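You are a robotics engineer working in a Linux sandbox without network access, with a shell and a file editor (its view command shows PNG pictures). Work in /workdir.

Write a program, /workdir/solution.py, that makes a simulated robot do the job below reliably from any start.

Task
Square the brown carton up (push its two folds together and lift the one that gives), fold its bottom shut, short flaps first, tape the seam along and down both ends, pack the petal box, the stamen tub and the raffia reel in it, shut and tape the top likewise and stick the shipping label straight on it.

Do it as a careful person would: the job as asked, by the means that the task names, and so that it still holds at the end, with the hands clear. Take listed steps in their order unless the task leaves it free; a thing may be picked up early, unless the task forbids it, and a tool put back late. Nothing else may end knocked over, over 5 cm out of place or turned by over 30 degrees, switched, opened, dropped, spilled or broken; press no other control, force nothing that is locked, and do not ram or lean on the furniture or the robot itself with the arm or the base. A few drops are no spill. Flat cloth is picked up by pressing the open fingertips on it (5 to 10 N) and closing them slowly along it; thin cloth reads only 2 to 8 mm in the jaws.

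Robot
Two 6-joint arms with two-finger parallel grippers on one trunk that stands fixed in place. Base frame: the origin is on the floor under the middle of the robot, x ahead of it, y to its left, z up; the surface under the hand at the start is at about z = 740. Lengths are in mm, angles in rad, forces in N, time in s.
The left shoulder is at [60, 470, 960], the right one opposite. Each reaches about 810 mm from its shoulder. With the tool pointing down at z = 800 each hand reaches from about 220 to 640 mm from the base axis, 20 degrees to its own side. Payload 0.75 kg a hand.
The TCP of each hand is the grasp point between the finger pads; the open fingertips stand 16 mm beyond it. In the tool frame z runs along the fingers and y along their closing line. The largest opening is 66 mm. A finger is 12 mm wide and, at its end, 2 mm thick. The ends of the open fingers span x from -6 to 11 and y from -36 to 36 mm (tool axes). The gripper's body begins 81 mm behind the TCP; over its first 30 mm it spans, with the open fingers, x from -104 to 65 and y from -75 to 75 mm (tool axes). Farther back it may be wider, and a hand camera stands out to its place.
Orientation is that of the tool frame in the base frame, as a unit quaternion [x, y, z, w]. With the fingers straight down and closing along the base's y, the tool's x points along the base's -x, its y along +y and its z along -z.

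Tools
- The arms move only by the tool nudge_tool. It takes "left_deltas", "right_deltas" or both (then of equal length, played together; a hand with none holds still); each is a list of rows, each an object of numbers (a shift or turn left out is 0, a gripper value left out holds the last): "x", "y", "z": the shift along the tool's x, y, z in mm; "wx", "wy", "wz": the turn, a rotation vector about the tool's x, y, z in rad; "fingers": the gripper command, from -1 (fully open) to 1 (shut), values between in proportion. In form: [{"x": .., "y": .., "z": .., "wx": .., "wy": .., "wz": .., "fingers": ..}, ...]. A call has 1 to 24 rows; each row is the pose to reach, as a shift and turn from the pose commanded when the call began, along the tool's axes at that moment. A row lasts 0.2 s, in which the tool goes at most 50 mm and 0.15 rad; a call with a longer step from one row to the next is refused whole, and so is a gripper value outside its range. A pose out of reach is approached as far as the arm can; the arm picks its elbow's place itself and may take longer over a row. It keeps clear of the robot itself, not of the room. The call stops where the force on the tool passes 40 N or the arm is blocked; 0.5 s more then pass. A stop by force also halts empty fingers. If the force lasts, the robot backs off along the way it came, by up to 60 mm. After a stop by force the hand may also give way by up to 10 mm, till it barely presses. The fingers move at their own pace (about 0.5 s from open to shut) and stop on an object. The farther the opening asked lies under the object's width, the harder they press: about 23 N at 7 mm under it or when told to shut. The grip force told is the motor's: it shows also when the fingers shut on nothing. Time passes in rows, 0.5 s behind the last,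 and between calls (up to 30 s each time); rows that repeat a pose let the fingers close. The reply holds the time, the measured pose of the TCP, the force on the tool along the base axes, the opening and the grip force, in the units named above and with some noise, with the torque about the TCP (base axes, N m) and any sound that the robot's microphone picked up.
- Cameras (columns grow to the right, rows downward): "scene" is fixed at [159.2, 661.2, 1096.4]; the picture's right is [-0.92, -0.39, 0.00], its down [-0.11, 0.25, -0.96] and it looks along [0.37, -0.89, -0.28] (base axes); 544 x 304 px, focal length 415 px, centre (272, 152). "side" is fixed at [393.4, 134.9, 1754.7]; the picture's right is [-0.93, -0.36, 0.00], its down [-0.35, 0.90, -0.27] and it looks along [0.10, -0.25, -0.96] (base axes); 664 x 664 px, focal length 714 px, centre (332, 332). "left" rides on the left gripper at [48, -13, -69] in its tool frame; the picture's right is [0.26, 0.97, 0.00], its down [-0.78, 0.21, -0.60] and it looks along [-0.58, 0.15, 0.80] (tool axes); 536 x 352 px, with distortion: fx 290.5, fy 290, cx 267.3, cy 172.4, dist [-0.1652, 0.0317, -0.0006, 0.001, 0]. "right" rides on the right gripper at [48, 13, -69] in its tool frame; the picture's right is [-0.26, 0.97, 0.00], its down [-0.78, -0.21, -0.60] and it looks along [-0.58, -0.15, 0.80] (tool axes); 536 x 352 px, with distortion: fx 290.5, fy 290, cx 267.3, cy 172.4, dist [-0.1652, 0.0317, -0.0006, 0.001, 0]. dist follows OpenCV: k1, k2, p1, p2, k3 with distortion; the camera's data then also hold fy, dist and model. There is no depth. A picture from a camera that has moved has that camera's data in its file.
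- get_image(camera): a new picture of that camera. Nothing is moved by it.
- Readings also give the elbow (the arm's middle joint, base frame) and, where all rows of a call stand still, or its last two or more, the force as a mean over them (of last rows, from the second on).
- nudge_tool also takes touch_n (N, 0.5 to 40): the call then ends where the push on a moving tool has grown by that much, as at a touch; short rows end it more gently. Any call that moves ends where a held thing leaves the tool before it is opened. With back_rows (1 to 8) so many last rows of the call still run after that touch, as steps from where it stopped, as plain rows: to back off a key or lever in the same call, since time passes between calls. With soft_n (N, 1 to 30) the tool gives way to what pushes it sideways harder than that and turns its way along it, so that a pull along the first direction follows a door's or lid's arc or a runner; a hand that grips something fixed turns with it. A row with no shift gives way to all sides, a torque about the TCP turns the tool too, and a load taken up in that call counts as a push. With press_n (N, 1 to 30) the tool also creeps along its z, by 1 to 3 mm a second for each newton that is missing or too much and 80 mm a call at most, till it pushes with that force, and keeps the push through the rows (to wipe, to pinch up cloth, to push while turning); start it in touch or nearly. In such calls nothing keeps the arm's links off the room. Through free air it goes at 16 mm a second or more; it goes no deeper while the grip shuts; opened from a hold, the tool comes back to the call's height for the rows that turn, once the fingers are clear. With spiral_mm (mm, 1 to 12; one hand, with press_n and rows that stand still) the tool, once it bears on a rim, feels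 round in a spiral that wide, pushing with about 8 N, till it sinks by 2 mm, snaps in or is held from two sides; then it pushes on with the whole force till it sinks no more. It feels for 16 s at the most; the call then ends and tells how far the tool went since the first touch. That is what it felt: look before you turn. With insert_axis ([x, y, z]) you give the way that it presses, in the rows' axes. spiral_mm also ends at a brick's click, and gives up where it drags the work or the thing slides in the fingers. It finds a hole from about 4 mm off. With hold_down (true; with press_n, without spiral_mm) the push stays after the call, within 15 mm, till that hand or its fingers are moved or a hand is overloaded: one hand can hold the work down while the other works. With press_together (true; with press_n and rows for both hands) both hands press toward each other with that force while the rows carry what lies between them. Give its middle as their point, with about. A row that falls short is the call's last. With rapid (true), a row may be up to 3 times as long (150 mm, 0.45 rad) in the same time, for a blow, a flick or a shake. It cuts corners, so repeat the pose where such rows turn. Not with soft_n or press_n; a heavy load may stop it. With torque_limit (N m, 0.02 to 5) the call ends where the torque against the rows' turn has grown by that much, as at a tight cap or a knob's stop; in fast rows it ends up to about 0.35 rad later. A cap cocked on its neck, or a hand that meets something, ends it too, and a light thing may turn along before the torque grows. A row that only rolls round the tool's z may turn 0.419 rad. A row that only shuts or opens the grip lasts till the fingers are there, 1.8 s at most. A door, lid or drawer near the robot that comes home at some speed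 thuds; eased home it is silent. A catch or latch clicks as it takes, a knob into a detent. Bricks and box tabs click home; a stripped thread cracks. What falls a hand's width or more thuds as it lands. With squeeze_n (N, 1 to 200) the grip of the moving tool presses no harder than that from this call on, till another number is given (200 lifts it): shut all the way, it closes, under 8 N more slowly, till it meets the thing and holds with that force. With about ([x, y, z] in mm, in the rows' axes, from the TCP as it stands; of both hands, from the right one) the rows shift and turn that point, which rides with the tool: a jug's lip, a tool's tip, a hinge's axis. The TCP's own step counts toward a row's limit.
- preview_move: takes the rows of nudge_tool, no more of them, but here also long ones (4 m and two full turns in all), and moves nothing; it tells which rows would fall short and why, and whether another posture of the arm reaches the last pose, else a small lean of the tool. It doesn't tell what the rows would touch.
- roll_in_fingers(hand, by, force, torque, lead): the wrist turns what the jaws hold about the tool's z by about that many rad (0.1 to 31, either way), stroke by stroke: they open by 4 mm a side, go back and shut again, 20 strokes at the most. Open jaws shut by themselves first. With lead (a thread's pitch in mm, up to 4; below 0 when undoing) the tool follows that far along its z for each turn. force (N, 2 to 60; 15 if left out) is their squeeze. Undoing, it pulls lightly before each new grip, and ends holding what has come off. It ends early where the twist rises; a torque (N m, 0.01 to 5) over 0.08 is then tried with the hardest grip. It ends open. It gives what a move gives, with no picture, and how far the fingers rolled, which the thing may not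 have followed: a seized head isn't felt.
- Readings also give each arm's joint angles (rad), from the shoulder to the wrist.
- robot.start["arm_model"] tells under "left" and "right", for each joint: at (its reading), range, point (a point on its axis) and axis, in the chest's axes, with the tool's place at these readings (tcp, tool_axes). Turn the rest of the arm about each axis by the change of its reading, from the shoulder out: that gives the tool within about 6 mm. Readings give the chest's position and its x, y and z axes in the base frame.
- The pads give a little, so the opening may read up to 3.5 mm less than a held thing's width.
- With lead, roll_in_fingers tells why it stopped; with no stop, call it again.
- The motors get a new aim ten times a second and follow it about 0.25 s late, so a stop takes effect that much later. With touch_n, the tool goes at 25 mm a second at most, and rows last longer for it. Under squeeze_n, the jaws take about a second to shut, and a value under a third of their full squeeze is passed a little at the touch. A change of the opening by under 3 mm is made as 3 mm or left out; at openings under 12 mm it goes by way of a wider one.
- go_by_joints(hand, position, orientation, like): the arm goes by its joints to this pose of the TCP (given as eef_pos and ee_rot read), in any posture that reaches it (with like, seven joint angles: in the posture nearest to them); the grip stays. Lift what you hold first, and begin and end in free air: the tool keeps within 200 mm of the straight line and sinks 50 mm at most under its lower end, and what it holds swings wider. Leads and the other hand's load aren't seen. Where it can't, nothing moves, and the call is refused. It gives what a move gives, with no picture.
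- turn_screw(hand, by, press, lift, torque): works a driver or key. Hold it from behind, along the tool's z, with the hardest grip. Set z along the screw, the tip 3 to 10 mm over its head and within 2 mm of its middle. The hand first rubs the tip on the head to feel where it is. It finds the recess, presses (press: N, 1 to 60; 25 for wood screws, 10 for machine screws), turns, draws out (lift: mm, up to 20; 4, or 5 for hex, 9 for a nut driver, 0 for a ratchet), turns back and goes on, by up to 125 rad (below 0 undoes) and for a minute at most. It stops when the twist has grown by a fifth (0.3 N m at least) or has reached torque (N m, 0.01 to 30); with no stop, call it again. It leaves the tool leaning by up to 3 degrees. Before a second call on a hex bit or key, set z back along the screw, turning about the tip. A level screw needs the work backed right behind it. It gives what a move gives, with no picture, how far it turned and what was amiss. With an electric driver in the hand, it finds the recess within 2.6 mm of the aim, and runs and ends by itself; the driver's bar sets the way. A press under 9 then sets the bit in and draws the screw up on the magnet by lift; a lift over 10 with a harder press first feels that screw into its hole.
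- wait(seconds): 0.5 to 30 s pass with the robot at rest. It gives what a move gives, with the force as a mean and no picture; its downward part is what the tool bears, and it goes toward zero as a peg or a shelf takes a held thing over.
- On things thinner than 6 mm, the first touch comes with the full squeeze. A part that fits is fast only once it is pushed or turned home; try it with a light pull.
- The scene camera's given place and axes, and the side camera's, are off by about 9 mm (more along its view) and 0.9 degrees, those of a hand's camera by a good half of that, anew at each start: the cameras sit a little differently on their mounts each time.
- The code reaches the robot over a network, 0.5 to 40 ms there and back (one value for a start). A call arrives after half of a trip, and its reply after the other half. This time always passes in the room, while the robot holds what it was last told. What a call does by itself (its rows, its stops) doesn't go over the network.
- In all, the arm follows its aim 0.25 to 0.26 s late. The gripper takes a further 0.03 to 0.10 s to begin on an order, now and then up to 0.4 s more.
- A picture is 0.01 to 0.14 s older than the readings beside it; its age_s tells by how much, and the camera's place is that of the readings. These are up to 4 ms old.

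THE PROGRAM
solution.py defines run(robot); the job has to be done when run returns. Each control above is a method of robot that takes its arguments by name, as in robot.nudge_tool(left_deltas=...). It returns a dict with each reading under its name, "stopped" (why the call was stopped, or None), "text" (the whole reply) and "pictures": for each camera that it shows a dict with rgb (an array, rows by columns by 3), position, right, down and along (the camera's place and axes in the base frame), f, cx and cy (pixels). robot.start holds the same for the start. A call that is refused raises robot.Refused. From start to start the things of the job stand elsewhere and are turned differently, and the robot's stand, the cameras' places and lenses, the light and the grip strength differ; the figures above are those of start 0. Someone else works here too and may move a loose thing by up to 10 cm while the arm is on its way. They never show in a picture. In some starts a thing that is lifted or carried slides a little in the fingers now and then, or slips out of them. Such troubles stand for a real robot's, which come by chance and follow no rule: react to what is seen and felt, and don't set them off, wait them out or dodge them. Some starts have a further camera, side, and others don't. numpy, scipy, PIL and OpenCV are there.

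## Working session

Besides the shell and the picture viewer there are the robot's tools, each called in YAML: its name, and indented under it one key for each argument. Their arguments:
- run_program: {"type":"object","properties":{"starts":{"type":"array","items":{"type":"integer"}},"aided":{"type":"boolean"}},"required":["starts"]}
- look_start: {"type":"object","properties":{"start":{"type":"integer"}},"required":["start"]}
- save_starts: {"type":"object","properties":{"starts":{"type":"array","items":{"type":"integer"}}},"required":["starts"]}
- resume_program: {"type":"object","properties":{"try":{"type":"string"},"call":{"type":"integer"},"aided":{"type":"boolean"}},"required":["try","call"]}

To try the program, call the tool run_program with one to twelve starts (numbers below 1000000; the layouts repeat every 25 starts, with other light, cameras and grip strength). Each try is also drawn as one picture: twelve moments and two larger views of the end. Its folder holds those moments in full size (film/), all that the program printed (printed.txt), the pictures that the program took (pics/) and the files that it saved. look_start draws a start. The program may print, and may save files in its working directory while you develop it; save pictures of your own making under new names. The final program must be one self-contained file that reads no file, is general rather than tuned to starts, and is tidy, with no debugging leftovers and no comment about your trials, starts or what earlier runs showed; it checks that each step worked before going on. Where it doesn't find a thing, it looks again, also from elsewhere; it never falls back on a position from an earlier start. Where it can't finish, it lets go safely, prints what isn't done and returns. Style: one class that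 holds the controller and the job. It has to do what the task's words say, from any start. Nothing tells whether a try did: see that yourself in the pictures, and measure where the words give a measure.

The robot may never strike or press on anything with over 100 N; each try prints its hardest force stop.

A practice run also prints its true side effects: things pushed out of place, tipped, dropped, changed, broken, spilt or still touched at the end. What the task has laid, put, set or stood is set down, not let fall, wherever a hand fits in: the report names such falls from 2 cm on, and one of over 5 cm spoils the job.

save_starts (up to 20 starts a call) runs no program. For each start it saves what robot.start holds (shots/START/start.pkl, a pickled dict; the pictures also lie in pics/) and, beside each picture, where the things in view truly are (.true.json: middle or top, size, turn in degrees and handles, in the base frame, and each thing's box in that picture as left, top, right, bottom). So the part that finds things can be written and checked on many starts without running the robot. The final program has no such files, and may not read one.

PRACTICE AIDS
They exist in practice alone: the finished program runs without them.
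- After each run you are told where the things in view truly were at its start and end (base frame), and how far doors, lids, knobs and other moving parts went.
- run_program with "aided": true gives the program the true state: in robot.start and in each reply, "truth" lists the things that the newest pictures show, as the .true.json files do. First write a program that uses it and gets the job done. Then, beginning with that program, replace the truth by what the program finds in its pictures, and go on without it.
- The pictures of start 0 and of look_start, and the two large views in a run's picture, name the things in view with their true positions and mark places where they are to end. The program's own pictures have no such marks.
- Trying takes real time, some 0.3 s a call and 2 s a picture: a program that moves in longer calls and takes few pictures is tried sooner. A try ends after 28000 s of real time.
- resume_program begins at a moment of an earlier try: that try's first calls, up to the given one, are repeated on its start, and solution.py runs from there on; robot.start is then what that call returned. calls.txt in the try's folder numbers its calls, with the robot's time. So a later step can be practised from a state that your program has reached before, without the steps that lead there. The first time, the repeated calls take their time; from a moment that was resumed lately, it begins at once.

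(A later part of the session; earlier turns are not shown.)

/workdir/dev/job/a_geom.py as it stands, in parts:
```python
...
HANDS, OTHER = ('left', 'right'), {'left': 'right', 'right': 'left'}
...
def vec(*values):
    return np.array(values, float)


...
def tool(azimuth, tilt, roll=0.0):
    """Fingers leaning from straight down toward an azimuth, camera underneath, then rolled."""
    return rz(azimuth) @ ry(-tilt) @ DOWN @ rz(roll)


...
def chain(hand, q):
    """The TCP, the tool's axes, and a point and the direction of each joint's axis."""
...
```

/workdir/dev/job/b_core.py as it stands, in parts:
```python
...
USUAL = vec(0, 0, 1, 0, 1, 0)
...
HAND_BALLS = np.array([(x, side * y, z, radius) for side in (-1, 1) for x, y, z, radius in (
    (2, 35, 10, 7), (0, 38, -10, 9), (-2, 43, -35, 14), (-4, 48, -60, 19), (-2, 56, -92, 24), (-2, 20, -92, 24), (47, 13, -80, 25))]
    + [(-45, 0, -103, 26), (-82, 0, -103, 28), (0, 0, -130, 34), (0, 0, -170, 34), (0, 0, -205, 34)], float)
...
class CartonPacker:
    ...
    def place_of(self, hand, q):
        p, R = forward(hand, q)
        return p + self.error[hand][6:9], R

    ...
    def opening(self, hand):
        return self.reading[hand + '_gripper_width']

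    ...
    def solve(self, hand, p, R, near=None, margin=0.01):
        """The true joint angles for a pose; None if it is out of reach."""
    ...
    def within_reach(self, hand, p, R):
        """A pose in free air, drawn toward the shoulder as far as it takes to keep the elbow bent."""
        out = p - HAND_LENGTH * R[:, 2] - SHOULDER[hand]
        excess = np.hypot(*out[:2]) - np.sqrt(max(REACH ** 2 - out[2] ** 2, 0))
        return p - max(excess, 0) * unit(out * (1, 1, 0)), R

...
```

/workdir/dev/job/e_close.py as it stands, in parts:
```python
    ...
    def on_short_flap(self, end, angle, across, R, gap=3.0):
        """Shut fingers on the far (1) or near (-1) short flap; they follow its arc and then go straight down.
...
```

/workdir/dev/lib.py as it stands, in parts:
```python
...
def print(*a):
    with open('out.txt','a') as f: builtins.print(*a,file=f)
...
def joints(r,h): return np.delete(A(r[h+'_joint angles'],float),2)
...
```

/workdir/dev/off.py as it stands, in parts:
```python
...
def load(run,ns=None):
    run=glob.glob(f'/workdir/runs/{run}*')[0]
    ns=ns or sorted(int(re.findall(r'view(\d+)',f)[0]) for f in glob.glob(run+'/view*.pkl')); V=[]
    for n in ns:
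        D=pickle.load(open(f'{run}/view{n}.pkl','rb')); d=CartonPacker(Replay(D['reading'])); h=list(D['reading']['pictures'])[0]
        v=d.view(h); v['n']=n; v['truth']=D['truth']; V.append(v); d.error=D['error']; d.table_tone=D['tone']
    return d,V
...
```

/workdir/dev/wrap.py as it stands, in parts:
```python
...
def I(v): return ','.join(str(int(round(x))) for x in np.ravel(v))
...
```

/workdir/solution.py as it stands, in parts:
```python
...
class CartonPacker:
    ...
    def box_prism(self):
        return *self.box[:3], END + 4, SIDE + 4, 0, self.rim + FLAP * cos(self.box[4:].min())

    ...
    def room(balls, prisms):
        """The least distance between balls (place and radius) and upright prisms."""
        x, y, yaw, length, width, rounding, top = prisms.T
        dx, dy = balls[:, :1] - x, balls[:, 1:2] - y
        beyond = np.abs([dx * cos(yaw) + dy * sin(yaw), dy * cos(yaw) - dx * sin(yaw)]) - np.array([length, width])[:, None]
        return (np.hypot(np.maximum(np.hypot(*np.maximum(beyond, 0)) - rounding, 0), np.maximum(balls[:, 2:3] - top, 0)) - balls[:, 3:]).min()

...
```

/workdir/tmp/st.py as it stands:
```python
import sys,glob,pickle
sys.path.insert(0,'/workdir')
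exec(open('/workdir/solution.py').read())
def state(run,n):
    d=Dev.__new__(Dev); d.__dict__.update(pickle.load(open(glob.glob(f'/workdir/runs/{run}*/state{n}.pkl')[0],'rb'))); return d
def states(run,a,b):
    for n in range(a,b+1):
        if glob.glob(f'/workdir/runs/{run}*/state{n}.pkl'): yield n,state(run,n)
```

```bash
cd /workdir; cat dev/wrap.py dev/all.py dev/b.sh dev/l.sh; cat tmp/q1.py tmp/q3.py
```

```text
# ======================================================== dev wrapper (not in the final program)
import pickle, builtins, traceback, os, time
np.set_printoptions(precision=1, suppress=True, linewidth=170)
def log(*a):
    with open('out.txt','a') as f: builtins.print(*a,file=f)
def I(v): return ','.join(str(int(round(x))) for x in np.ravel(v))
class Dev(CartonPacker):
    verbose=False
    def __init__(s,robot):
        s.n=0; s.truth={}; s.has=list(robot.start['pictures']); s.note(robot.start); CartonPacker.__init__(s,robot)
    def note(s,r):
        for t in r.get('truth',[]): s.truth[t['name']]=t; t['n']=s.n
    def save(s):
        d={k:v for k,v in s.__dict__.items() if k not in('robot','reading')}; d['reading']={k:v for k,v in s.reading.items() if k!='pictures'}
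        pickle.dump(d,open(f'state{s.n}.pkl','wb'))
    def call(s,name,**kw):
        r=CartonPacker.call(s,name,**kw); s.n+=1; s.note(r)
        extra=[l for l in r['text'].split('\n') if l and not l.startswith(('left_','right_','chest','time_s','stops so far','taken')) and 'allow a turn' not in l]
        if extra: log('  TEXT',s.n,[l[:150] for l in extra])
        return r
    def show(s,hands=HANDS,more=''):
        o=f'[{s.n}]'
        for h in hands:
            p,R=s.pose(h); o+=f" {h[0]} p={I(p)} e={I(p-s.aim[h][0])} F={I(s.force(h))}"+(f" w={s.opening(h):.1f}" if s.reading[h+'_gripper_force']>1 and s.opening(h)>0.5 else '')
        log(o,more)
    def move(s,left=None,right=None,**kw):
        try: CartonPacker.move(s,left,right,**kw)
        except RuntimeError: s.show(); raise
        s.save()
        if s.verbose: s.show([h for h,w in zip(HANDS,(left,right)) if w is not None])
    def travel(s,*a,**k):
        CartonPacker.travel(s,*a,**k); s.save()
    def view(s,hand):
        v=CartonPacker.view(s,hand); v['n']=s.n; s.save()
        pickle.dump(dict(reading=s.reading,error=s.error,tone=s.table_tone,truth=s.truth),open(f'view{s.n}.pkl','wb'))
        return v
    def look(s,cam,name=None):
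        pic=s.call('get_image',camera=cam)['pictures'][cam]; s.save()
        if name: cv2.imwrite(f'{name}.png',pic['rgb'][:,:,::-1])
    def angles(s):
        T={k[13:]:t for k,t in s.truth.items() if k.startswith('brown carton') and t.get('n',0)>=s.n-2}
        g=lambda n:(f"{T[n]['now']:.0f}" if n in T else '?')
        w=[T[k]['now'] if k!='back wall' else 180-T[k]['now'] for k in('left wall','right wall','back wall') if k in T]
        t=T.get('')
        return ' '.join(['w',I(w[:1]),'B',*[g(k+' bottom flap') for k in ('front','back','left','right')],'T',*[g(k+' top flap') for k in ('front','back','left','right')],f"({I(t['centre'])} {t['yaw']:.0f} {t['tilt']})" if t else ''])
def resume(robot,run,n):
    import glob
    d=Dev.__new__(Dev); d.__dict__.update(pickle.load(open(glob.glob(f'/workdir/runs/{run}*/state{n}.pkl')[0],'rb'))); d.robot=robot
    return d
def run(robot):
    try: main(robot)
    except Exception as e: log('TRACE',repr(e),*[f'\n   {f.name}: {f.line[:110]}' for f in traceback.extract_tb(e.__traceback__)[1:] if f.name not in('move','rows','stations','call','travel')][-4:])
def _probe(s,name=None,cam='side'):
    s.look(cam if cam in s.has else 'scene',name or f'p{s.n}'); s.show(HANDS,s.angles())
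Dev.probe=_probe; Dev.has=('scene','side')
def true_gun(s):
    t=s.truth['red tape gun']; return vec(*(vec(*t['centre'][:2])+rz(t['yaw'])[:2,:2]@(44,14.7)-s.offset),t['yaw'])
def _gun(s):
    t=s.truth['red tape gun']; p,R=s.pose('right'); o=np.r_[s.offset,0]
    h=(vec(*t['handles'][0])-o-p)@R@GUN_IN_HAND; v=(vec(*t['centre'])-t['handles'][0])@R@GUN_IN_HAND
    tw=heading(v)-np.degrees(np.arctan2(18,94)); pv=np.degrees(np.arctan2(-v[2],v[0])); rol=h+ry(pv)@rz(tw)@vec(236,-31,0)
    w=(p+R@GUN_IN_HAND@rol-vec(*s.box[:2],s.rim))@rz(s.box[2])
    return f"t={s.reading['time_s']:.0f} gun h={I(h-vec(-46,-5.4,2))} tw={tw:.0f} pv={pv:.0f} roller={I(w)}"+('' if t.get('n',0)>=s.n-1 else ' STALE')
def _gprobe(s,cam='side'):
    s.look(cam if cam in s.has else 'scene',f'p{s.n}'); s.show(HANDS,_gun(s)+' '+s.angles().split('T')[1])
Dev.gprobe=_gprobe; Dev.offset=vec(-2.2,-2.8)

def brief(s):
    """truth of what is in the newest pictures, against what the program believes"""
    o=s.angles()
    for n in list(GOODS)+['shipping label','red tape gun']:
        t=s.truth.get(n)
        if t and t.get('n',0)>=s.n-2: o+=f" | {n.split()[-1]} {I(t['centre'])} {t['yaw']:.0f}"+(f" tilt {t['tilt']}" if t['tilt'] else '')
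    return o
def whole(d,first=0,last=99,quiet=True):
    if quiet: Dev.probe=Dev.gprobe=lambda s,*a,**k:None
    for k,step in enumerate(f for _,fs in d.steps() for f in fs):
        if first<=k<=last:
            try: step()
            finally:
                n=d.n; d.save(); d.look('side' if 'side' in d.has else 'scene',f'p{n}'); log(f"== {k} {(step.args[0] if hasattr(step,'args') else step).__name__} [{n}] t={d.reading['time_s']:.0f}",brief(d))
def main(robot):
    whole(Dev(robot),quiet=False)
#!/bin/bash
cd /workdir; cat dev/job/[a-y]_*.py dev/wrap.py "$@" > solution.py
#!/bin/bash
# log of all starts of the last run (or run $1), without the vision lines unless ALL=1
cd /workdir; n=${1:-$(ls runs | sort | tail -1 | cut -d_ -f1)}
for r in $(ls -dtr runs/${n}_*); do echo "--- $r"; if [ -n "$ALL" ]; then cat $r/out.txt; else grep -v '^  s\(pot\|een\)\|^  lags\|^  pinch\|== [012] \|heard: \(rip\|snap\)' $r/out.txt | sed 's/ | .*//'; fi | cut -c1-200; done
exec(open('/workdir/tmp/st.py').read())
for n,d in states(sys.argv[1],int(sys.argv[2]),int(sys.argv[3])):
    print(n,*[f'| {h[0]} p={I(d.pose(h)[0])} e={I(d.pose(h)[0]-d.aim[h][0])} F={I(d.force(h))} w={d.opening(h):.0f} q={np.round(d.joints[h],2).tolist()}' for h in (sys.argv[4:] or HANDS)])
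exec(open('/workdir/dev/off.py').read())
run=sys.argv[1]; a,b=int(sys.argv[2]),int(sys.argv[3]); box=vec(*map(float,sys.argv[5:]))
ns=sorted(int(re.findall(r'view(\d+)',f)[0]) for f in glob.glob(f'/workdir/runs/{run}/view*.pkl'))
d,V=load(run,[n for n in ns if a<=n<=b]); d.rim=float(sys.argv[4])
cv2.imwrite('tmp/a.png',np.hstack([overlay(d,v,d.box_solids(box),'card') for v in V]))
```

```bash
cd /workdir; for s in 101; do ALL=1 ; cat runs/122_start$s/out.txt | grep -v '^  s\(pot\|een\)\|heard: \(rip\|snap\)' | awk '/== 8/,/== 10/' | cut -c1-250; cat runs/122_start$s/printed.txt | tail -30; ls runs/122_start$s | grep -v 'state\|view\|^p[0-9]' ; done
```

```text
== 8 turn_over [587] t=650 w 89 B 90 90 90 90 T 1 -0 0 1 (408,-289,792 -177 90) | reel 439,83,765 -80 | tub 459,186,769 -103 | box 318,168,760 165 | label 582,106,815 -65
 pick right raffia reel [436.3  84.9   9. ] 0.69 55.858813822483555 33
[626] l p=299,332,1110 e=-1,2,0 F=3,-2,1 r p=437,82,796 e=2,-1,-8 F=7,12,-4 w=46.2 w 89 B 90 90 90 90 T ? -0 0 1 (408,-289,792 -177 90)
[635] l p=298,333,1111 e=-2,3,1 F=2,-2,0 r p=474,-162,815 e=1,2,4 F=1,1,1 w=46.2 w 89 B 90 90 90 90 T 1 -0 0 1 (408,-289,792 -177 90)
  lags [-1.  -1.7 -0.1  1.6  5.7]
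[645] l p=297,333,1111 e=-3,3,1 F=3,-1,0 r p=473,-164,787 e=-1,0,0 F=2,2,-4 w 89 B 90 90 90 90 T 1 -0 0 1 (408,-289,792 -177 90)
 pick left stamen tub [455.8 186.9  14.3] 1 -35.57365963946917 15
[672] l p=454,188,801 e=-1,1,-5 F=-1,0,-5 w=48.6 r p=297,-540,1110 e=-3,0,0 F=2,0,1 w 89 B 90 90 90 ? T 1 -0 0 1 (408,-289,792 -177 90)
  lags [1.7 1.2 0.2 3.2 7.5]
[683] l p=392,-9,782 e=0,1,0 F=-1,2,0 r p=297,-540,1111 e=-3,0,1 F=1,0,1 w 89 B 90 90 90 ? T 1 -0 0 1 (408,-289,792 -177 90)
 pick right stamen tub [393.2  -9.3  14.6] 1 -5.8794896825902185 34
[718] l p=299,332,1110 e=-1,2,0 F=3,-2,1 r p=389,-10,798 e=0,-2,-8 F=1,2,-5 w=48.3 w 89 B 90 90 90 90 T ? -0 0 1 (408,-289,792 -177 90)
[726] l p=297,332,1111 e=-3,2,1 F=2,-1,0 r p=476,-229,819 e=1,1,6 F=1,0,2 w=48.3 w 89 B 90 90 90 90 T 1 -0 0 1 (408,-289,792 -177 90)
  lags [-1.4 -0.3  0.8  4.2]
[735] l p=298,332,1111 e=-2,2,1 F=1,-1,1 r p=476,-230,791 e=-1,0,0 F=1,2,-4 w 89 B 90 90 90 90 T 1 -0 0 1 (408,-289,792 -177 90)
 pick left petal box [315.4 168.4 -14.9] 1 -14.892741451982989 15
  TEXT 750 ['heard: crack']
[752] l p=315,170,791 e=1,1,-2 F=0,2,-5 w=46.4 r p=298,-540,1110 e=-2,0,0 F=2,0,-1 w 89 B 90 90 90 ? T 1 -0 0 1 (408,-289,792 -177 90)
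  lags [2.5 1.5 3.1 2.7 5.6]
[764] l p=391,-12,768 e=1,1,0 F=0,1,-1 r p=298,-540,1110 e=-2,0,0 F=2,-2,0 w 89 B 90 90 90 ? T 1 -0 0 1 (408,-289,792 -177 90)
 pick right petal box [392.1 -12.6  -0. ] 0.88 -0.03162407402669222 16
[793] l p=299,331,1110 e=-1,1,0 F=3,-2,1 r p=389,-12,786 e=1,-2,-7 F=2,3,-5 w=45.9 w 89 B 90 90 90 90 T ? -0 0 1 (408,-289,792 -177 90)
[798] l p=299,332,1110 e=-1,2,0 F=1,-1,0 r p=378,-201,800 e=0,0,-1 F=0,0,2 w=45.9 w 89 B 90 90 90 90 T 1 -0 0 1 (408,-289,792 -177 90)
  lags [0.4 0.6 0.4 3.8 7.3]
[807] l p=299,332,1111 e=-1,2,1 F=2,-1,0 r p=377,-201,776 e=-1,-1,-1 F=2,2,-3 w 89 B 90 90 90 90 T 1 -0 0 1 (408,-289,792 -177 90)
== 9 pack [808] t=875 w 89 B 90 90 90 90 T 1 -0 0 1 (408,-289,792 -177 90) | reel 478,-158,773 -80 | tub 482,-235,776 -136 | box 384,-202,767 -175 | label 582,106,815 -65
  pinch [10.4  0.5 59.5] [  0.6 -14.7   0.4]
[827] l p=427,115,1034 e=0,1,-3 F=12,-7,3 r p=391,-220,903 e=0,2,0 F=-4,-4,-1 w=2.4 w 89 B 90 90 90 90 T -0 -0 0 1 (384,-219,793 160 90)
== 10 prepare_top [827] t=896 w 89 B 90 90 90 ? T -0 -0 0 1 (384,-219,793 160 90) | reel 498,-125,773 -103 | tub 473,-198,777 -158 | box 394,-130,768 163 | label 582,106,815 -65
calls.txt
film
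film.png
out.txt
pics
printed.txt
solution.py
```

```bash
cd /workdir; sed -n 744,754p runs/122_start101/calls.txt | cut -c1-200; python3 tmp/q1.py 122_start101 744 753 left; python3 - <<'E'
import pickle
for n in (747,748,749,750,751):
    try:
        d=pickle.load(open(f'/workdir/runs/122_start101/state{n}.pkl','rb')); r=d['reading']; print(n, r['left_gripper_force'], r['left_gripper_width'])
    except Exception as e: print(n,e)
E
grep -l crack runs/*/out.txt; grep -h 'pick.*petal' runs/12[12]*/out.txt
```

```text
744 807.5 s go_by_joints
745 809.0 s nudge_tool
746 809.7 s nudge_tool
747 809.7 s get_image
748 811.2 s nudge_tool
749 812.9 s nudge_tool
750 814.2 s nudge_tool
751 815.3 s nudge_tool
752 815.3 s get_image
753 818.6 s nudge_tool
754 819.6 s nudge_tool
744 | l p=271,202,1030 e=0,0,0 F=4,-6,2 w=66 q=[1.0, -0.18, 1.89, -0.19, 1.23, 0.79]
745 | l p=291,175,860 e=0,1,1 F=0,0,2 w=66 q=[0.99, 0.17, 2.11, -0.28, 0.69, 0.93]
746 | l p=293,176,859 e=1,1,-1 F=-1,0,2 w=66 q=[0.99, 0.17, 2.11, -0.28, 0.69, 0.93]
747 | l p=293,176,859 e=0,0,0 F=-1,0,2 w=66 q=[0.99, 0.17, 2.11, -0.28, 0.68, 0.93]
748 | l p=299,173,827 e=0,0,1 F=0,-1,4 w=66 q=[0.97, 0.26, 2.12, -0.31, 0.58, 0.95]
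749 | l p=314,170,770 e=-1,0,2 F=-3,5,3 w=66 q=[0.95, 0.44, 2.09, -0.4, 0.43, 1.03]
750 | l p=315,168,769 e=1,-1,1 F=-4,6,2 w=46 q=[0.95, 0.44, 2.09, -0.4, 0.43, 1.03]
751 | l p=315,170,791 e=1,1,-2 F=0,2,-5 w=46 q=[0.95, 0.37, 2.09, -0.35, 0.5, 0.97]
752 | l p=315,170,791 e=1,1,-2 F=0,2,-5 w=46 q=[0.95, 0.37, 2.09, -0.35, 0.5, 0.97]
753 | l p=390,-11,798 e=0,-1,5 F=2,-3,2 w=46 q=[1.04, 0.93, 1.01, -0.26, 1.08, 1.15]
747 0.1 65.9
748 0.2 65.9
749 0.0 65.9
750 30.1 46.4
751 29.8 46.4
runs/122_start101/out.txt
 pick left petal box [371.4   9.9 -88.4] 1 -88.3634536720571 15
 pick left petal box [361.3 111.5 -90.5] 1 -90.48714811414997 15
 pick right petal box [396.8  -8.8  -0.6] 1 -0.6341500420812665 16
 pick left petal box [448.  122.8 -87.6] 0.94 -87.61526108158657 15
 pick left petal box [315.4 168.4 -14.9] 1 -14.892741451982989 15
 pick right petal box [392.1 -12.6  -0. ] 0.88 -0.03162407402669222 16
 pick left petal box [410.3  83.8 -38.8] 0.23 -38.82978928714566 0
 pick left petal box [422.  231.2  29.9] 1 29.944733212615823 30
 pick right petal box [425.  -16.    0.6] 0.87 0.5714502213137731 16
 pick left petal box [370.7  84.3 -74.8] 1 -74.7920495553384 15
 pick left petal box [313.6 166.4 -93.2] 1 -93.18874116095705 15
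 pick right petal box [393.2  -7.9  -0.2] 1 -0.17025235394368154 16
 pick left petal box [374.3 174.2 -63.2] 1 -63.15985799139918 15
 pick right petal box [384.2  -8.2 -90.7] 0.8 89.34608925391495 0
```

```bash
cd /workdir; cat tmp/st.py; python3 - <<'E'
import pickle,glob,re,json
# grip forces for every run
for r in sorted(glob.glob('/workdir/runs/12[12]_*')):
    fs={}
    for f in glob.glob(r+'/state*.pkl'):
        n=int(re.findall(r'state(\d+)',f)[0]); d=pickle.load(open(f,'rb'))['reading']
        for h in ('left','right'):
            w,g=d[h+'_gripper_width'],d[h+'_gripper_force']
            if g>3 and w>40: fs.setdefault((h,round(w)),[]).append(g)
    print(r[-12:],{k:(round(min(v),1),round(max(v),1)) for k,v in fs.items()})
E
python3 -c "
import json
for t in json.load(open('/workdir/shots/1/pics/000_scene.true.json')) if 0 else []: print(t)
"; ls shots/1 shots/1/pics
```

```text
import sys,glob,pickle
sys.path.insert(0,'/workdir')
exec(open('/workdir/solution.py').read())
def state(run,n):
    d=Dev.__new__(Dev); d.__dict__.update(pickle.load(open(glob.glob(f'/workdir/runs/{run}*/state{n}.pkl')[0],'rb'))); return d
def states(run,a,b):
    for n in range(a,b+1):
        if glob.glob(f'/workdir/runs/{run}*/state{n}.pkl'): yield n,state(run,n)
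s/121_start6 {('right', 48): (28.5, 29.4), ('right', 46): (28.6, 29.5), ('right', 49): (28.3, 29.3), ('left', 46): (28.2, 29.3), ('left', 49): (27.6, 29.8)}
s/121_start7 {('left', 46): (32.6, 33.3)}
122_start100 {('left', 49): (28.7, 29.3), ('left', 46): (29.2, 30.5)}
122_start101 {('right', 48): (32.5, 33.4), ('left', 49): (31.9, 33.4), ('right', 46): (31.5, 33.3), ('left', 46): (29.4, 30.2)}
122_start103 {('left', 50): (21.1, 22.5), ('right', 50): (21.3, 22.4), ('right', 48): (21.6, 22.6), ('left', 46): (21.4, 22.7), ('left', 48): (21.5, 22.5), ('left', 47): (21.5, 22.8), ('right', 46): (21.7, 22.7)}
122_start105 {('left', 47): (25.3, 26.7), ('left', 50): (25.7, 26.5)}
122_start107 {('right', 49): (26.3, 27.3), ('right', 48): (27.7, 28.7), ('left', 49): (26.6, 28.5), ('right', 46): (27.7, 28.6), ('left', 47): (27.8, 28.2), ('left', 46): (27.6, 28.3)}
122_start112 {('left', 46): (32.4, 33.3)}
122_start117 {}
122_start123 {('left', 50): (28.1, 29.4), ('right', 48): (28.5, 29.6), ('right', 46): (28.6, 29.3), ('left', 49): (28.6, 29.3), ('right', 50): (28.4, 29.7), ('left', 46): (28.2, 29.8)}
shots/1:
pics
start.pkl

shots/1/pics:
000_left.json
000_left.png
000_left.true.json
000_right.json
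000_right.png
000_right.true.json
000_scene.json
000_scene.png
000_scene.true.json
000_side.json
000_side.png
000_side.true.json
```

```bash
cd /workdir; cat runs/122_start100/out.txt | grep -v '^  s\(pot\|een\)\|heard: \(rip\|snap\)' | awk '/== 4/,0' | cut -c1-220; python3 tmp/q1.py 122_start100 283 292
```

```text
== 4 stand_up [237] t=237 w 74 B 0 -2 0 -0 T ? 0 0 -0 (357,-90,877 -115 89) | reel 578,204,765 -142 | tub 498,229,769 -86 | box 433,131,760 30 | label 615,104,815 -88
  pinch [ 1.6  1.8 55.3] [ -1.1 -20.5   0.1]
[253] l p=511,-76,1003 e=2,2,2 F=-8,11,-1 r p=488,-205,980 e=1,-1,-3 F=-4,-4,-1 w=2.6 w 79 B 0 -3 7 -0 T ? 0 0 -0 (348,-104,878 -115 90)
[255] l p=506,-89,1002 e=5,5,6 F=-8,13,2 r p=487,-205,979 e=1,-2,-3 F=8,0,2 w=2.6 w 91 B 0 -2 15 -0 T ? 0 0 -0 (330,-136,877 -115 90)
[257] l p=503,-101,997 e=9,8,9 F=-6,17,4 r p=483,-206,980 e=3,-5,-3 F=8,-2,3 w=2.6 w 93 B 0 1 23 -0 T ? 0 0 -0 (327,-141,876 -115 90)
[259] l p=499,-113,988 e=11,8,13 F=-5,14,6 r p=482,-206,980 e=3,-5,-2 F=6,-2,1 w=2.6 w 92 B 0 1 37 -0 T ? -0 0 -0 (327,-141,876 -115 90)
[261] l p=487,-124,966 e=0,0,9 F=3,-1,5 r p=479,-201,980 e=0,0,-3 F=6,1,1 w=2.6 w 91 B 0 2 65 -0 T ? -1 0 -0 (325,-137,876 -114 90)
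[263] l p=486,-125,943 e=0,0,3 F=2,-2,5 r p=479,-201,980 e=0,0,-3 F=7,1,1 w=2.6 w 91 B 0 3 88 -0 T 3 -1 0 -0 (325,-136,876 -114 90)
[265] l p=486,-126,931 e=1,0,7 F=4,-2,11 r p=479,-201,980 e=-1,0,-3 F=6,2,-2 w=2.6 w 92 B 0 3 101 -0 T 2 -1 0 ? (325,-136,876 -114 90)
  pinch [ 2.2 -1.2 55.2] [ -1.  -20.5  -0.9]
[274] l p=416,81,1126 e=0,1,3 F=-9,8,-7 r p=478,-199,980 e=-2,2,-2 F=3,1,0 w=2.6 w 91 B 0 3 63 -0 T ? -1 0 -0 (325,-133,876 -114 90)
  lags [-2.  -2.2 -0.1  0.5  1.5]
  pinch [-0.9  1.8 56.4] [ -0.1 -20.1  -0.4]
[288] l p=467,124,1114 e=0,1,4 F=-13,4,-5 r p=419,-214,984 e=1,1,1 F=-1,0,-1 w=2.6 w 87 B -0 3 52 -0 T ? -1 0 -0 (488,-57,876 160 88)
== 5 prepare_bottom [288] t=287 w 87 B -0 3 52 -0 T ? -1 0 -0 (488,-57,876 160 88) | reel 578,204,765 -142 | tub 498,229,769 -86 | box 433,131,760 30 | label 615,104,815 -88
  TEXT 291 ['stopped (left hand): the arm was blocked; the commanded pose is now the measured one']
== 6 fold_shut [291] t=291 w 87 B -1 -5 52 -0 T ? -1 0 -0 (485,-70,877 162 88) | reel 578,204,765 -142 | tub 498,229,769 -86 | box 433,131,760 30 | label 615,104,815 -88
TRACE RuntimeError('an arm was stopped on its way') 
   crease: self.press_short_flap('left', end, 102, lambda angle: (across, R)) 
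   press_short_flap: self.hover(hand, p, R, self.rim + 170) 
   hover: self.travel(hand, *self.within_reach(hand, vec(*p[:2], height), R)) 
   check_stop: raise RuntimeError('an arm was stopped on its way')
284 | l p=313,10,1186 e=0,-1,-1 F=4,-12,6 w=66 q=[1.32, 0.34, 0.88, -0.69, 1.48, -1.55] | r p=419,-214,984 e=0,0,1 F=-2,-1,0 w=3 q=[0.77, 0.24, 1.56, -0.37, 1.28, 1.21]
285 | l p=466,124,1114 e=0,1,4 F=-13,4,-5 w=66 q=[0.38, 0.69, 0.72, 1.09, 1.79, 0.39] | r p=419,-214,984 e=0,0,1 F=-1,-1,1 w=3 q=[0.77, 0.24, 1.56, -0.37, 1.28, 1.21]
287 | l p=467,124,1114 e=0,1,4 F=-13,4,-5 w=66 q=[0.38, 0.69, 0.72, 1.09, 1.79, 0.39] | r p=419,-214,984 e=1,1,1 F=-1,0,-1 w=3 q=[0.77, 0.24, 1.56, -0.37, 1.28, 1.21]
288 | l p=467,124,1114 e=0,1,4 F=-13,4,-5 w=66 q=[0.38, 0.69, 0.72, 1.09, 1.79, 0.39] | r p=419,-214,984 e=1,1,1 F=-1,0,-1 w=3 q=[0.77, 0.24, 1.56, -0.37, 1.28, 1.21]
289 | l p=467,124,1114 e=0,1,4 F=-13,4,-5 w=66 q=[0.38, 0.69, 0.72, 1.09, 1.79, 0.39] | r p=419,-214,984 e=1,1,1 F=-1,0,-1 w=3 q=[0.77, 0.24, 1.56, -0.37, 1.28, 1.21]
290 | l p=467,124,1114 e=0,1,4 F=-12,5,-4 w=66 q=[0.38, 0.69, 0.72, 1.09, 1.79, 0.39] | r p=417,-225,983 e=2,-2,-1 F=6,5,-1 w=3 q=[0.73, 0.13, 1.72, -0.31, 1.08, 1.22]
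291 | l p=358,-90,1097 e=0,0,0 F=-4,10,-5 w=66 q=[1.17, 0.51, 0.94, -0.35, 0.93, 0.45] | r p=420,-235,987 e=5,-12,3 F=-2,-2,-2 w=3 q=[0.73, 0.13, 1.72, -0.31, 1.08, 1.22]
292 | l p=358,-90,1097 e=0,0,0 F=-4,10,-5 w=66 q=[1.17, 0.51, 0.94, -0.35, 0.93, 0.45] | r p=420,-235,987 e=5,-12,3 F=-2,-2,-2 w=3 q=[0.73, 0.13, 1.72, -0.31, 1.08, 1.22]
```

View /workdir/runs/122_start100/film.png

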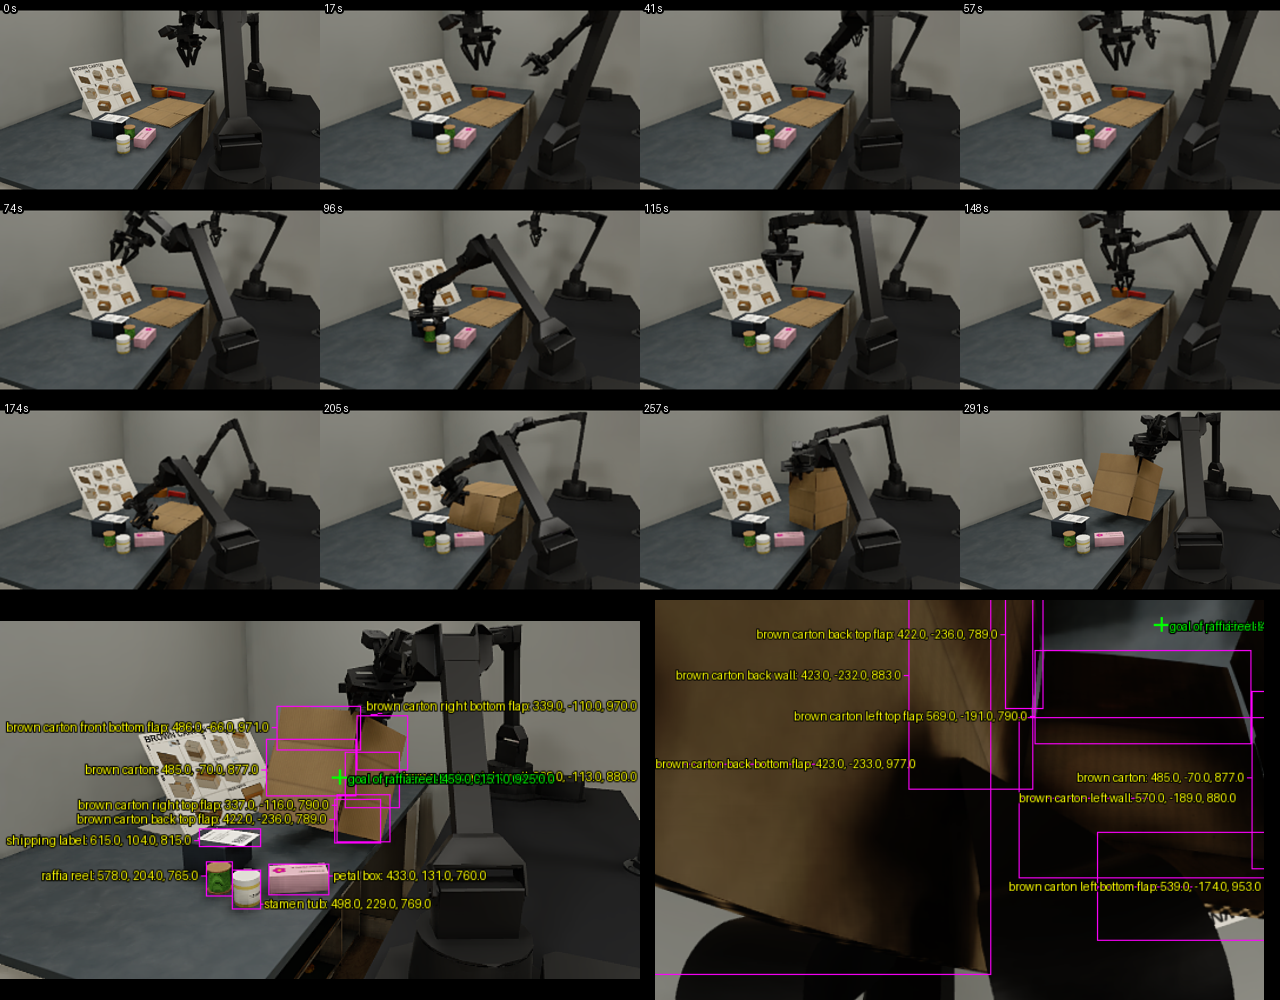

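```bash
cd /workdir; cat > tmp/audit.py <<'E'
exec(open('/workdir/tmp/st.py').read())
import re
def balls_q(d,hand,q,opening):
    p,R=d.place_of(hand,q); b=HAND_BALLS.copy()
    b[:,1]-=np.sign(b[:,1])*(b[:,2]>-70)*(66-opening)/2
    b[:,:3]=p+b[:,:3]@R.T
    e,w=chain(hand,q)[2][2:4]
    return np.r_[b,[(*(w+s*(e-w)),33) for s in (0.12,0.25,0.38,0.5,0.65,0.8,1)]]
def gap(a,b): return (np.linalg.norm(a[:,None,:3]-b[None,:,:3],axis=2)-a[:,3:]-b[None,:,3]).min()
for run in sys.argv[1:]:
    calls=[l.split() for l in open(glob.glob(f'/workdir/runs/{run}*/calls.txt')[0])]
    steps={int(m[1]):m[0] for m in re.findall(r'== (\d+) \w+ \[(\d+)\]',open(glob.glob(f'/workdir/runs/{run}*/out.txt')[0]).read())}
    out=[]
    for c in calls:
        if c[-1]!='go_by_joints': continue
        n=int(c[0]); S=dict(states(run,n-2,n))
        if n not in S or len(S)<2: continue
        d1=S[n]; d0=S[max(k for k in S if k<n)]
        hand=max(HANDS,key=lambda h:np.abs(d1.joints[h]-d0.joints[h]).max()); o=OTHER[hand]
        ob=balls_q(d0,o,d0.joints[o],d0.opening(o))
        B=[balls_q(d0,hand,d0.joints[hand]+s*(d1.joints[hand]-d0.joints[hand]),d0.opening(hand)) for s in np.linspace(0,1,21)]
        g=[gap(b,ob) for b in B]
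        st=min((k for k in steps if k>=n),default=0)
        bx=[d0.room(b,np.array([d0.box_prism()])) for b in B] if d0.box is not None and int(steps.get(st,0))>4 else [999]
        if min(g)<35 or min(bx)<20: out.append(f'{n}({steps.get(st)}){hand[0]} arm {g[0]:.0f}>{min(g):.0f}>{g[-1]:.0f} box {bx[0]:.0f}>{min(bx):.0f}>{bx[-1]:.0f}')
    print(run); print('  '+'\n  '.join(out))
E
python3 tmp/audit.py 122_start101 122_start103 122_start107 122_start123 121_start6
```

```text
122_start101
  617(9)r arm 686>218>218 box 170>15>125
  705(9)r arm 687>217>217 box 170>17>94
122_start103
  697(9)r arm 702>213>213 box 171>11>96
  807(9)r arm 702>210>210 box 171>13>98
122_start107
  709(9)r arm 689>217>217 box 171>17>97
  791(9)r arm 687>217>217 box 171>19>96
122_start123
  604(9)r arm 692>211>211 box 170>9>126
  686(9)r arm 685>219>219 box 171>17>95
121_start6
  687(9)r arm 694>216>216 box 171>11>96
  769(9)r arm 696>216>216 box 170>12>96
```

```bash
cd /workdir; cat > tmp/t1.py <<'E'
import sys; sys.argv=['x']
exec(open('/workdir/tmp/audit.py').read())
d=state('122_start100',290); print(d.box,d.rim, d.pinch)
(p,R,_),_=d.on_short_flap(-1,d.box[7],-58,tool(-35,48),30)
p,R=d.within_reach('left',vec(*p[:2],d.rim+170),R); q1=d.solve('left',p,R,USUAL); q0=d.joints['left']
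ob=balls_q(d,'right',d.joints['right'],3)
print(p,q0,q1)
for s in np.linspace(0,1,11):
    q=q0+s*(q1-q0); b=balls_q(d,'left',q,66); D=np.linalg.norm(b[:,None,:3]-ob[None,:,:3],axis=2)-b[:,3:]-ob[None,:,3]
    i,j=np.unravel_index(D.argmin(),D.shape)
    print(round(s,1),I(d.place_of('left',q)[0]),np.round(q,2).tolist(),round(D.min()),i,j,I(b[i]),I(ob[j]))
e=state('122_start100',291); print(np.round(e.joints['left'],2).tolist(), e.reading['text'] if 'text' in e.reading else '')
E
python3 tmp/t1.py
```

```text
[ 447.4 -139.1  -20.2   90.    -5.    45.    -4.6   -1. ] 927.4 {'right': (array([-0.9,  1.8, 56.4]), array([[-0.9,  0. ,  0.3],
       [ 0. ,  1. , -0. ],
       [-0.3, -0. , -0.9]]))}
[ 275.2 -130.3 1097.4] [0.4 0.7 0.7 1.1 1.8 0.4] [ 1.3  0.5  0.9 -0.3  0.9  0.4]
0.0 467,123,1110 [0.38, 0.69, 0.72, 1.09, 1.79, 0.39] 246 0 11 462,97,1135,7 405,-168,1075,24
0.1 454,90,1091 [0.47, 0.67, 0.74, 0.95, 1.7, 0.4] 205 0 11 447,61,1112,7 405,-168,1075,24
0.2 440,60,1074 [0.57, 0.65, 0.76, 0.81, 1.61, 0.4] 169 0 11 431,30,1092,7 405,-168,1075,24
0.3 426,34,1060 [0.66, 0.63, 0.79, 0.67, 1.53, 0.41] 139 0 11 415,2,1075,7 405,-168,1075,24
0.4 411,9,1051 [0.75, 0.62, 0.81, 0.53, 1.44, 0.41] 114 0 11 398,-23,1062,7 405,-168,1075,24
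0.5 396,-14,1046 [0.85, 0.6, 0.83, 0.38, 1.35, 0.42] 95 0 11 380,-46,1054,7 405,-168,1075,24
0.6 379,-37,1047 [0.94, 0.58, 0.85, 0.24, 1.26, 0.42] 80 0 11 361,-69,1051,7 405,-168,1075,24
0.7 360,-61,1053 [1.03, 0.56, 0.87, 0.1, 1.17, 0.43] 69 0 13 339,-91,1054,7 351,-191,1044,25
0.8 337,-84,1063 [1.13, 0.55, 0.9, -0.04, 1.09, 0.43] 56 0 13 315,-113,1061,7 351,-191,1044,25
0.9 309,-108,1078 [1.22, 0.53, 0.92, -0.18, 1.0, 0.44] 60 0 13 285,-135,1073,7 351,-191,1044,25
1.0 275,-130,1097 [1.31, 0.51, 0.94, -0.33, 0.91, 0.44] 66 7 13 307,-115,1089,7 351,-191,1044,25
[1.17, 0.51, 0.94, -0.35, 0.93, 0.45] time_s: 290.7
left_eef_pos: [350.8, -102.2, 1105.3]
left_ee_rot: [0.357, 0.828, -0.166, 0.4]
left_wrist_force: [-3.6, 10.1, -5.4]
left_ft_torque: [0.03, -0.07, -0.05]
left_gripper_width: 66.0
left_gripper_force: 0.1
left_joint angles: [1.194, 0.504, 0.0, 0.944, -0.4, 0.878, 0.504]
left_elbow: [133.0, 287.0, 1193.9]
right_eef_pos: [424.3, -232.7, 984.1]
right_ee_rot: [0.145, 0.972, -0.004, 0.184]
right_wrist_force: [-2.5, -1.5, -1.7]
right_ft_torque: [0.05, -0.06, 0.04]
right_gripper_width: 2.6
right_gripper_force: 29.4
right_joint angles: [0.705, 0.122, 0.0, 1.717, -0.319, 1.079, 1.121]
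right_elbow: [133.0, -407.9, 1249.9]
chest position: [-0.0, -0.1, 959.9]
chest axes: [[1.0, 0.0, 0.0], [0.0, 1.0, 0.0], [0.0, 0.0, 1.0]]
stops so far: 1
stopped (left hand): the arm was blocked; the commanded pose is now the measured one
```

```bash
cd /workdir; cat runs/122_start105/out.txt | cut -c1-220 | tail -40 | head -32; tail -3 runs/122_start105/calls.txt
```

```text
  seen white [588.9  54.7   1. ] [0.4 0.4 0.6] 53 2
  spot raffia reel [490.   8.   0.] 0.72
  seen card [492.5   4.8  11. ] [0.5 0.5 5. ] 101 6
  spot stamen tub [502. 104.   0.] 0.82
  seen white [504.1 105.1   5. ] [0.6 0.6 5. ] 32 31
  spot petal box [370.  84. -70.] 0.85
  seen pink [370.7  84.3 -74.8] [0.3 0.4 0.5] 103 2
== 1 survey [79] t=81 w 2 B 0 0 0 ? T 0 ? 0 ? (434,-282,742 -63 0) | reel 495,5,765 -96 | tub 506,104,769 -87 | box 373,84,760 -75 | label 590,54,815 -89 | gun 516,-620,769 -14
 pick left petal box [370.7  84.3 -74.8] 1 -74.7920495553384 15
  spot petal box [370.  84. -70.] 0.69
  seen pink [369.9  86.  -75.1] [0.2 0.5 0.2] 63 0
[93] l p=370,83,793 e=0,-3,0 F=-1,1,-5 w=49.8 r p=298,-539,1110 e=-2,1,0 F=2,-1,0 w 2 B 0 0 0 ? T 0 ? 0 ? (434,-282,742 -63 0)
  lags [-0.3  1.5  2.2  6.3]
[103] l p=378,87,773 e=0,0,1 F=0,2,-4 r p=298,-539,1110 e=-2,1,0 F=2,-1,0 w 2 B 0 0 0 ? T 0 ? 0 ? (434,-282,742 -63 0)
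  spot petal box [378.  88.   0.] 0.83
  seen pink [376.7  88.2   0.1] [0.5 0.4 0.6] 87 0
 pick left raffia reel [492.5   4.8  11. ] 0.76 -7.0873917597416 45
  spot raffia reel [490.   4.   0.] 0.57
  seen card [491.8   4.    1.5] [1.1 0.4 4.9] 17 20
[126] l p=492,4,801 e=0,0,-3 F=6,-7,-4 w=46.6 r p=298,-539,1111 e=-2,1,1 F=1,0,1 w 2 B 0 0 0 ? T 0 0 0 ? (434,-282,742 -63 0)
  TEXT 127 ["left hand out of reach, approached as far as the arm can: row 9 (row 9: the arm can't take that pose from this posture; short by 19.0 mm and 0.07 rad)"]
[127] l p=469,111,873 e=0,0,0 F=5,-6,-3 w=46.6 r p=298,-539,1111 e=-2,1,1 F=1,0,0 
MISHAP an arm was stopped on its way ['clear_goods', 'shift', 'move', 'move', 'check_stop']
[128] l p=469,111,873 e=0,0,0 F=5,-6,-3 w=46.6 r p=298,-539,1111 e=-2,1,1 F=1,0,0 w 2 B 0 0 0 ? T 0 0 0 ? (434,-282,742 -63 0)
  lags [ 6.2  7.4  5.8  4.5  7.8 15.7]
  spot raffia reel [ 490. -116.    0.] 0.38
  spot raffia reel [526. 332.   0.] 0.65
  seen card [540.5 327.4   1.5] [1.3 1.  5. ] 10 26
  spot raffia reel [ 482. -124.    0.] 0.39
  spot raffia reel [526. 332.   0.] 0.65
  seen card [539.1 326.9  -0. ] [1.3 1.  5. ] 10 26
  spot raffia reel [570. -92.   0.] 0.35
194 194.8 s wait
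195 194.8 s get_image
196 195.0 s get_image
```

View /workdir/runs/122_start105/film.png

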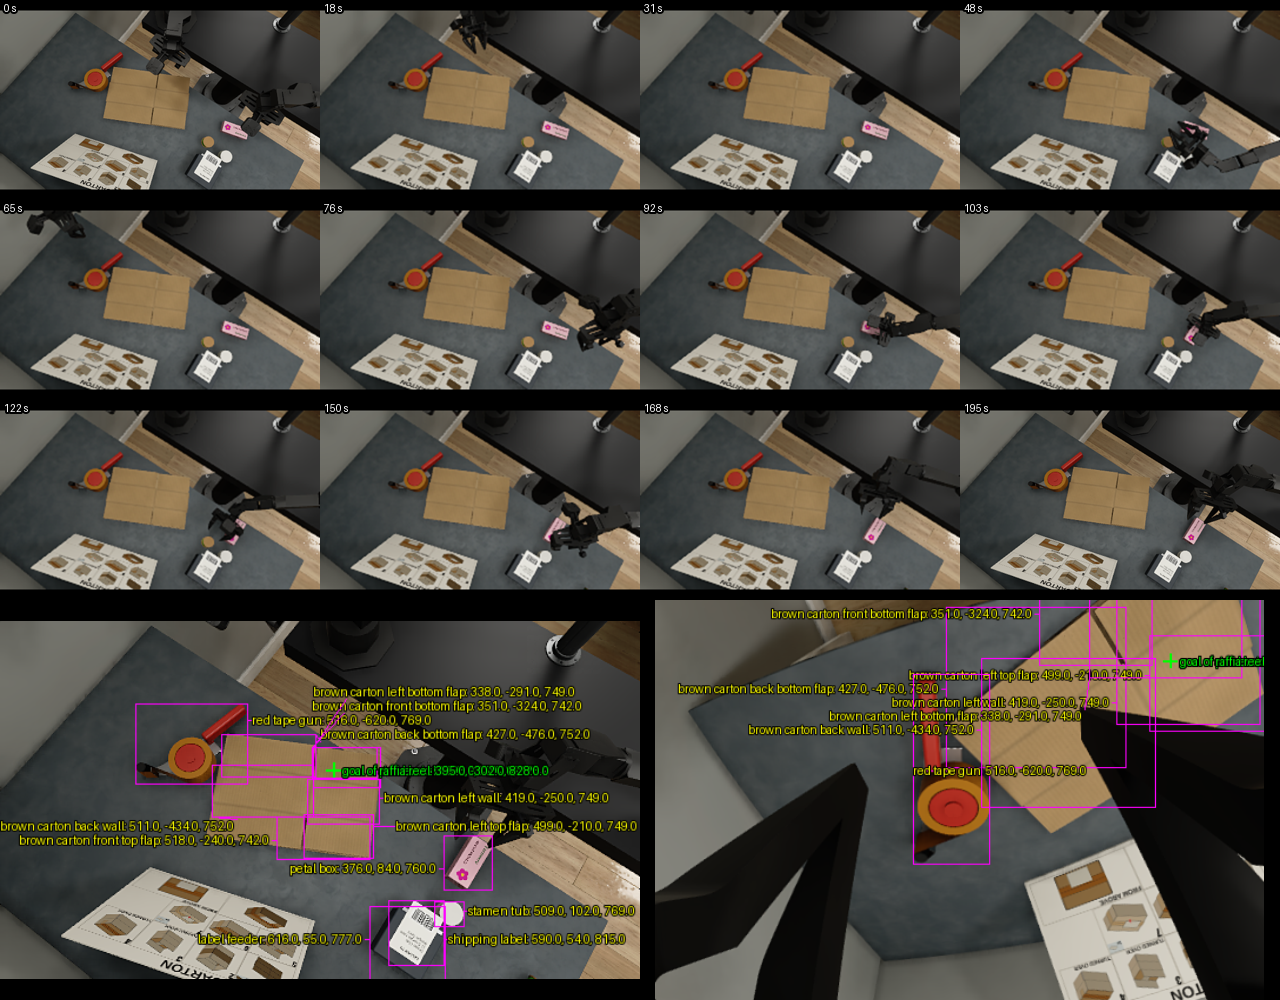

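```bash
cd /workdir; cat runs/122_start117/out.txt | awk '/== 3/,0' | cut -c1-260 | head -32; python3 tmp/q1.py 122_start117 148 175 right; sed -n 150,160p runs/122_start117/calls.txt
```

```text
== 3 square [148] t=148 w 68 B 0 0 0 -0 T ? 0 0 -0 (479,-135,742 -94 0) | reel 465,153,765 -63 | tub 475,244,769 -120 | box 370,206,760 87 | label 573,155,815 -77
  seen card [ 479.1 -133.9   -6.5   67.8] [ 8.7 10.5  1.3  2.5] 24 7
 last look card [ 7.9  4.5 -1.3  0.6]
  TEXT 156 ['stopped in row 4 (right hand): the held thing left the tool; the commanded pose is now the measured one']
[156] l p=299,331,1111 e=-1,1,1 F=0,0,2 r p=367,-197,914 e=0,0,0 F=-1,0,0 
MISHAP an arm was stopped on its way ['stand_up', 'take_tube', 'move', 'move', 'check_stop']
[157] l p=299,331,1111 e=-1,1,1 F=0,0,2 r p=367,-197,914 e=0,0,0 F=-1,0,0 w 68 B 0 -3 0 -0 T 1 0 0 ? (473,-135,745 -95 2)
  seen card [ 546.7 -301.3  -40.5   82. ] [1.4 1.5 0.3 0.4] 42 177
  seen card [ 547.1 -282.6  -28.    74. ] [0.9 1.5 0.3 0.6] 61 143
  seen card [ 522.4 -292.5   63.2   76.6] [0.6 1.1 0.4 0.7] 86 135
MISHAP a place is out of the right arm's reach ['stand_up', 'take_tube', 'easiest']
[181] l p=325,-18,1094 e=0,-1,3 F=-3,8,-4 r p=328,-356,1140 e=0,0,0 F=6,2,5 w 67 B 0 -1 0 -0 T 1 ? 0 -0 (445,-198,876 -118 90)
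  seen card [ 531.9 -275.2   58.8   80.1] [0.6 0.6 0.4 0.5] 80 130
== 4 stand_up [191] t=198 w 67 B 0 -1 0 -0 T 1 ? 0 -0 (445,-198,876 -118 90) | reel 465,153,765 -63 | tub 475,244,769 -120 | box 370,206,760 87 | label 573,155,815 -77
TRACE RuntimeError("a place is out of the right arm's reach") 
   persist: return step() 
   stand_up: self.move(right=self.take_tube(), step=18, turn=5) 
   take_tube: way, posture = self.easiest('right', self.ways_up()) 
   easiest: raise RuntimeError(f'a place is out of the {hand} arm\'s reach')
148 | r p=315,-257,1132 e=0,0,0 F=0,1,-4 w=66 q=[0.77, -0.07, 1.41, -0.14, 1.81, -0.19]
149 | r p=315,-257,1132 e=0,0,0 F=0,1,-4 w=66 q=[0.77, -0.07, 1.41, -0.14, 1.81, -0.19]
150 | r p=315,-256,1132 e=0,1,1 F=1,1,-3 w=66 q=[0.77, -0.07, 1.41, -0.14, 1.81, -0.19]
151 | r p=300,-212,1033 e=0,0,1 F=2,7,-1 w=66 q=[1.32, -0.29, 2.51, -1.68, 1.01, 0.71]
152 | r p=300,-212,1033 e=0,0,1 F=2,7,-1 w=66 q=[1.32, -0.29, 2.51, -1.68, 1.01, 0.71]
153 | r p=299,-212,913 e=-1,1,1 F=1,2,4 w=66 q=[1.32, 0.17, 2.63, -1.99, 1.17, 1.34]
154 | r p=366,-198,903 e=1,-3,1 F=-3,-4,3 w=66 q=[1.08, 0.28, 2.49, -2.22, 1.08, 1.35]
155 | r p=367,-198,902 e=2,-3,0 F=-3,-4,4 w=20 q=[1.08, 0.28, 2.49, -2.22, 1.08, 1.35]
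157 | r p=367,-197,914 e=0,0,0 F=-1,0,0 w=11 q=[1.08, 0.23, 2.48, -2.18, 1.05, 1.3]
158 | r p=367,-197,914 e=0,0,0 F=-2,0,1 w=11 q=[1.08, 0.23, 2.48, -2.18, 1.05, 1.3]
159 | r p=319,-207,1038 e=-1,2,-4 F=-1,0,-6 w=25 q=[1.24, -0.28, 2.46, -1.7, 0.95, 0.66]
160 | r p=319,-207,1040 e=0,0,2 F=1,1,-5 w=25 q=[1.25, -0.27, 2.46, -1.7, 0.96, 0.67]
161 | r p=300,-540,1109 e=0,0,-1 F=0,1,-4 w=25 q=[-0.3, -0.35, 1.75, -0.0, 1.74, -0.3]
162 | r p=299,-540,1110 e=-1,0,0 F=2,0,-4 w=25 q=[-0.3, -0.35, 1.75, -0.0, 1.74, -0.3]
164 | r p=299,-540,1110 e=-1,0,0 F=1,0,-4 w=25 q=[-0.3, -0.35, 1.75, -0.0, 1.74, -0.3]
165 | r p=300,-541,1111 e=0,-1,1 F=2,-1,-2 w=66 q=[-0.3, -0.35, 1.75, -0.0, 1.74, -0.3]
166 | r p=315,-249,1132 e=-1,0,-1 F=-4,-5,-5 w=66 q=[0.8, -0.05, 1.39, -0.16, 1.81, -0.18]
168 | r p=315,-249,1132 e=-1,1,-1 F=-3,-5,-4 w=66 q=[0.8, -0.05, 1.39, -0.16, 1.81, -0.18]
169 | r p=315,-249,1132 e=-1,1,0 F=-4,-5,-4 w=66 q=[0.8, -0.05, 1.39, -0.16, 1.81, -0.18]
171 | r p=315,-249,1132 e=0,1,0 F=-4,-4,-3 w=66 q=[0.8, -0.05, 1.39, -0.16, 1.81, -0.18]
172 | r p=324,-317,1137 e=1,1,0 F=5,4,5 w=66 q=[0.6, -0.23, 1.56, -0.12, 1.72, -0.18]
174 | r p=324,-318,1137 e=0,-1,0 F=6,5,5 w=66 q=[0.6, -0.23, 1.56, -0.12, 1.72, -0.18]
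175 | r p=323,-319,1136 e=0,-1,-1 F=5,4,4 w=66 q=[0.6, -0.23, 1.56, -0.12, 1.72, -0.18]
150 150.1 s go_by_joints
151 152.6 s go_by_joints
152 152.6 s get_image
153 155.7 s nudge_tool
154 157.4 s nudge_tool
155 158.7 s nudge_tool
156 160.6 s nudge_tool
157 160.6 s get_image
158 162.6 s nudge_tool
159 165.8 s nudge_tool
160 166.8 s go_by_joints
```

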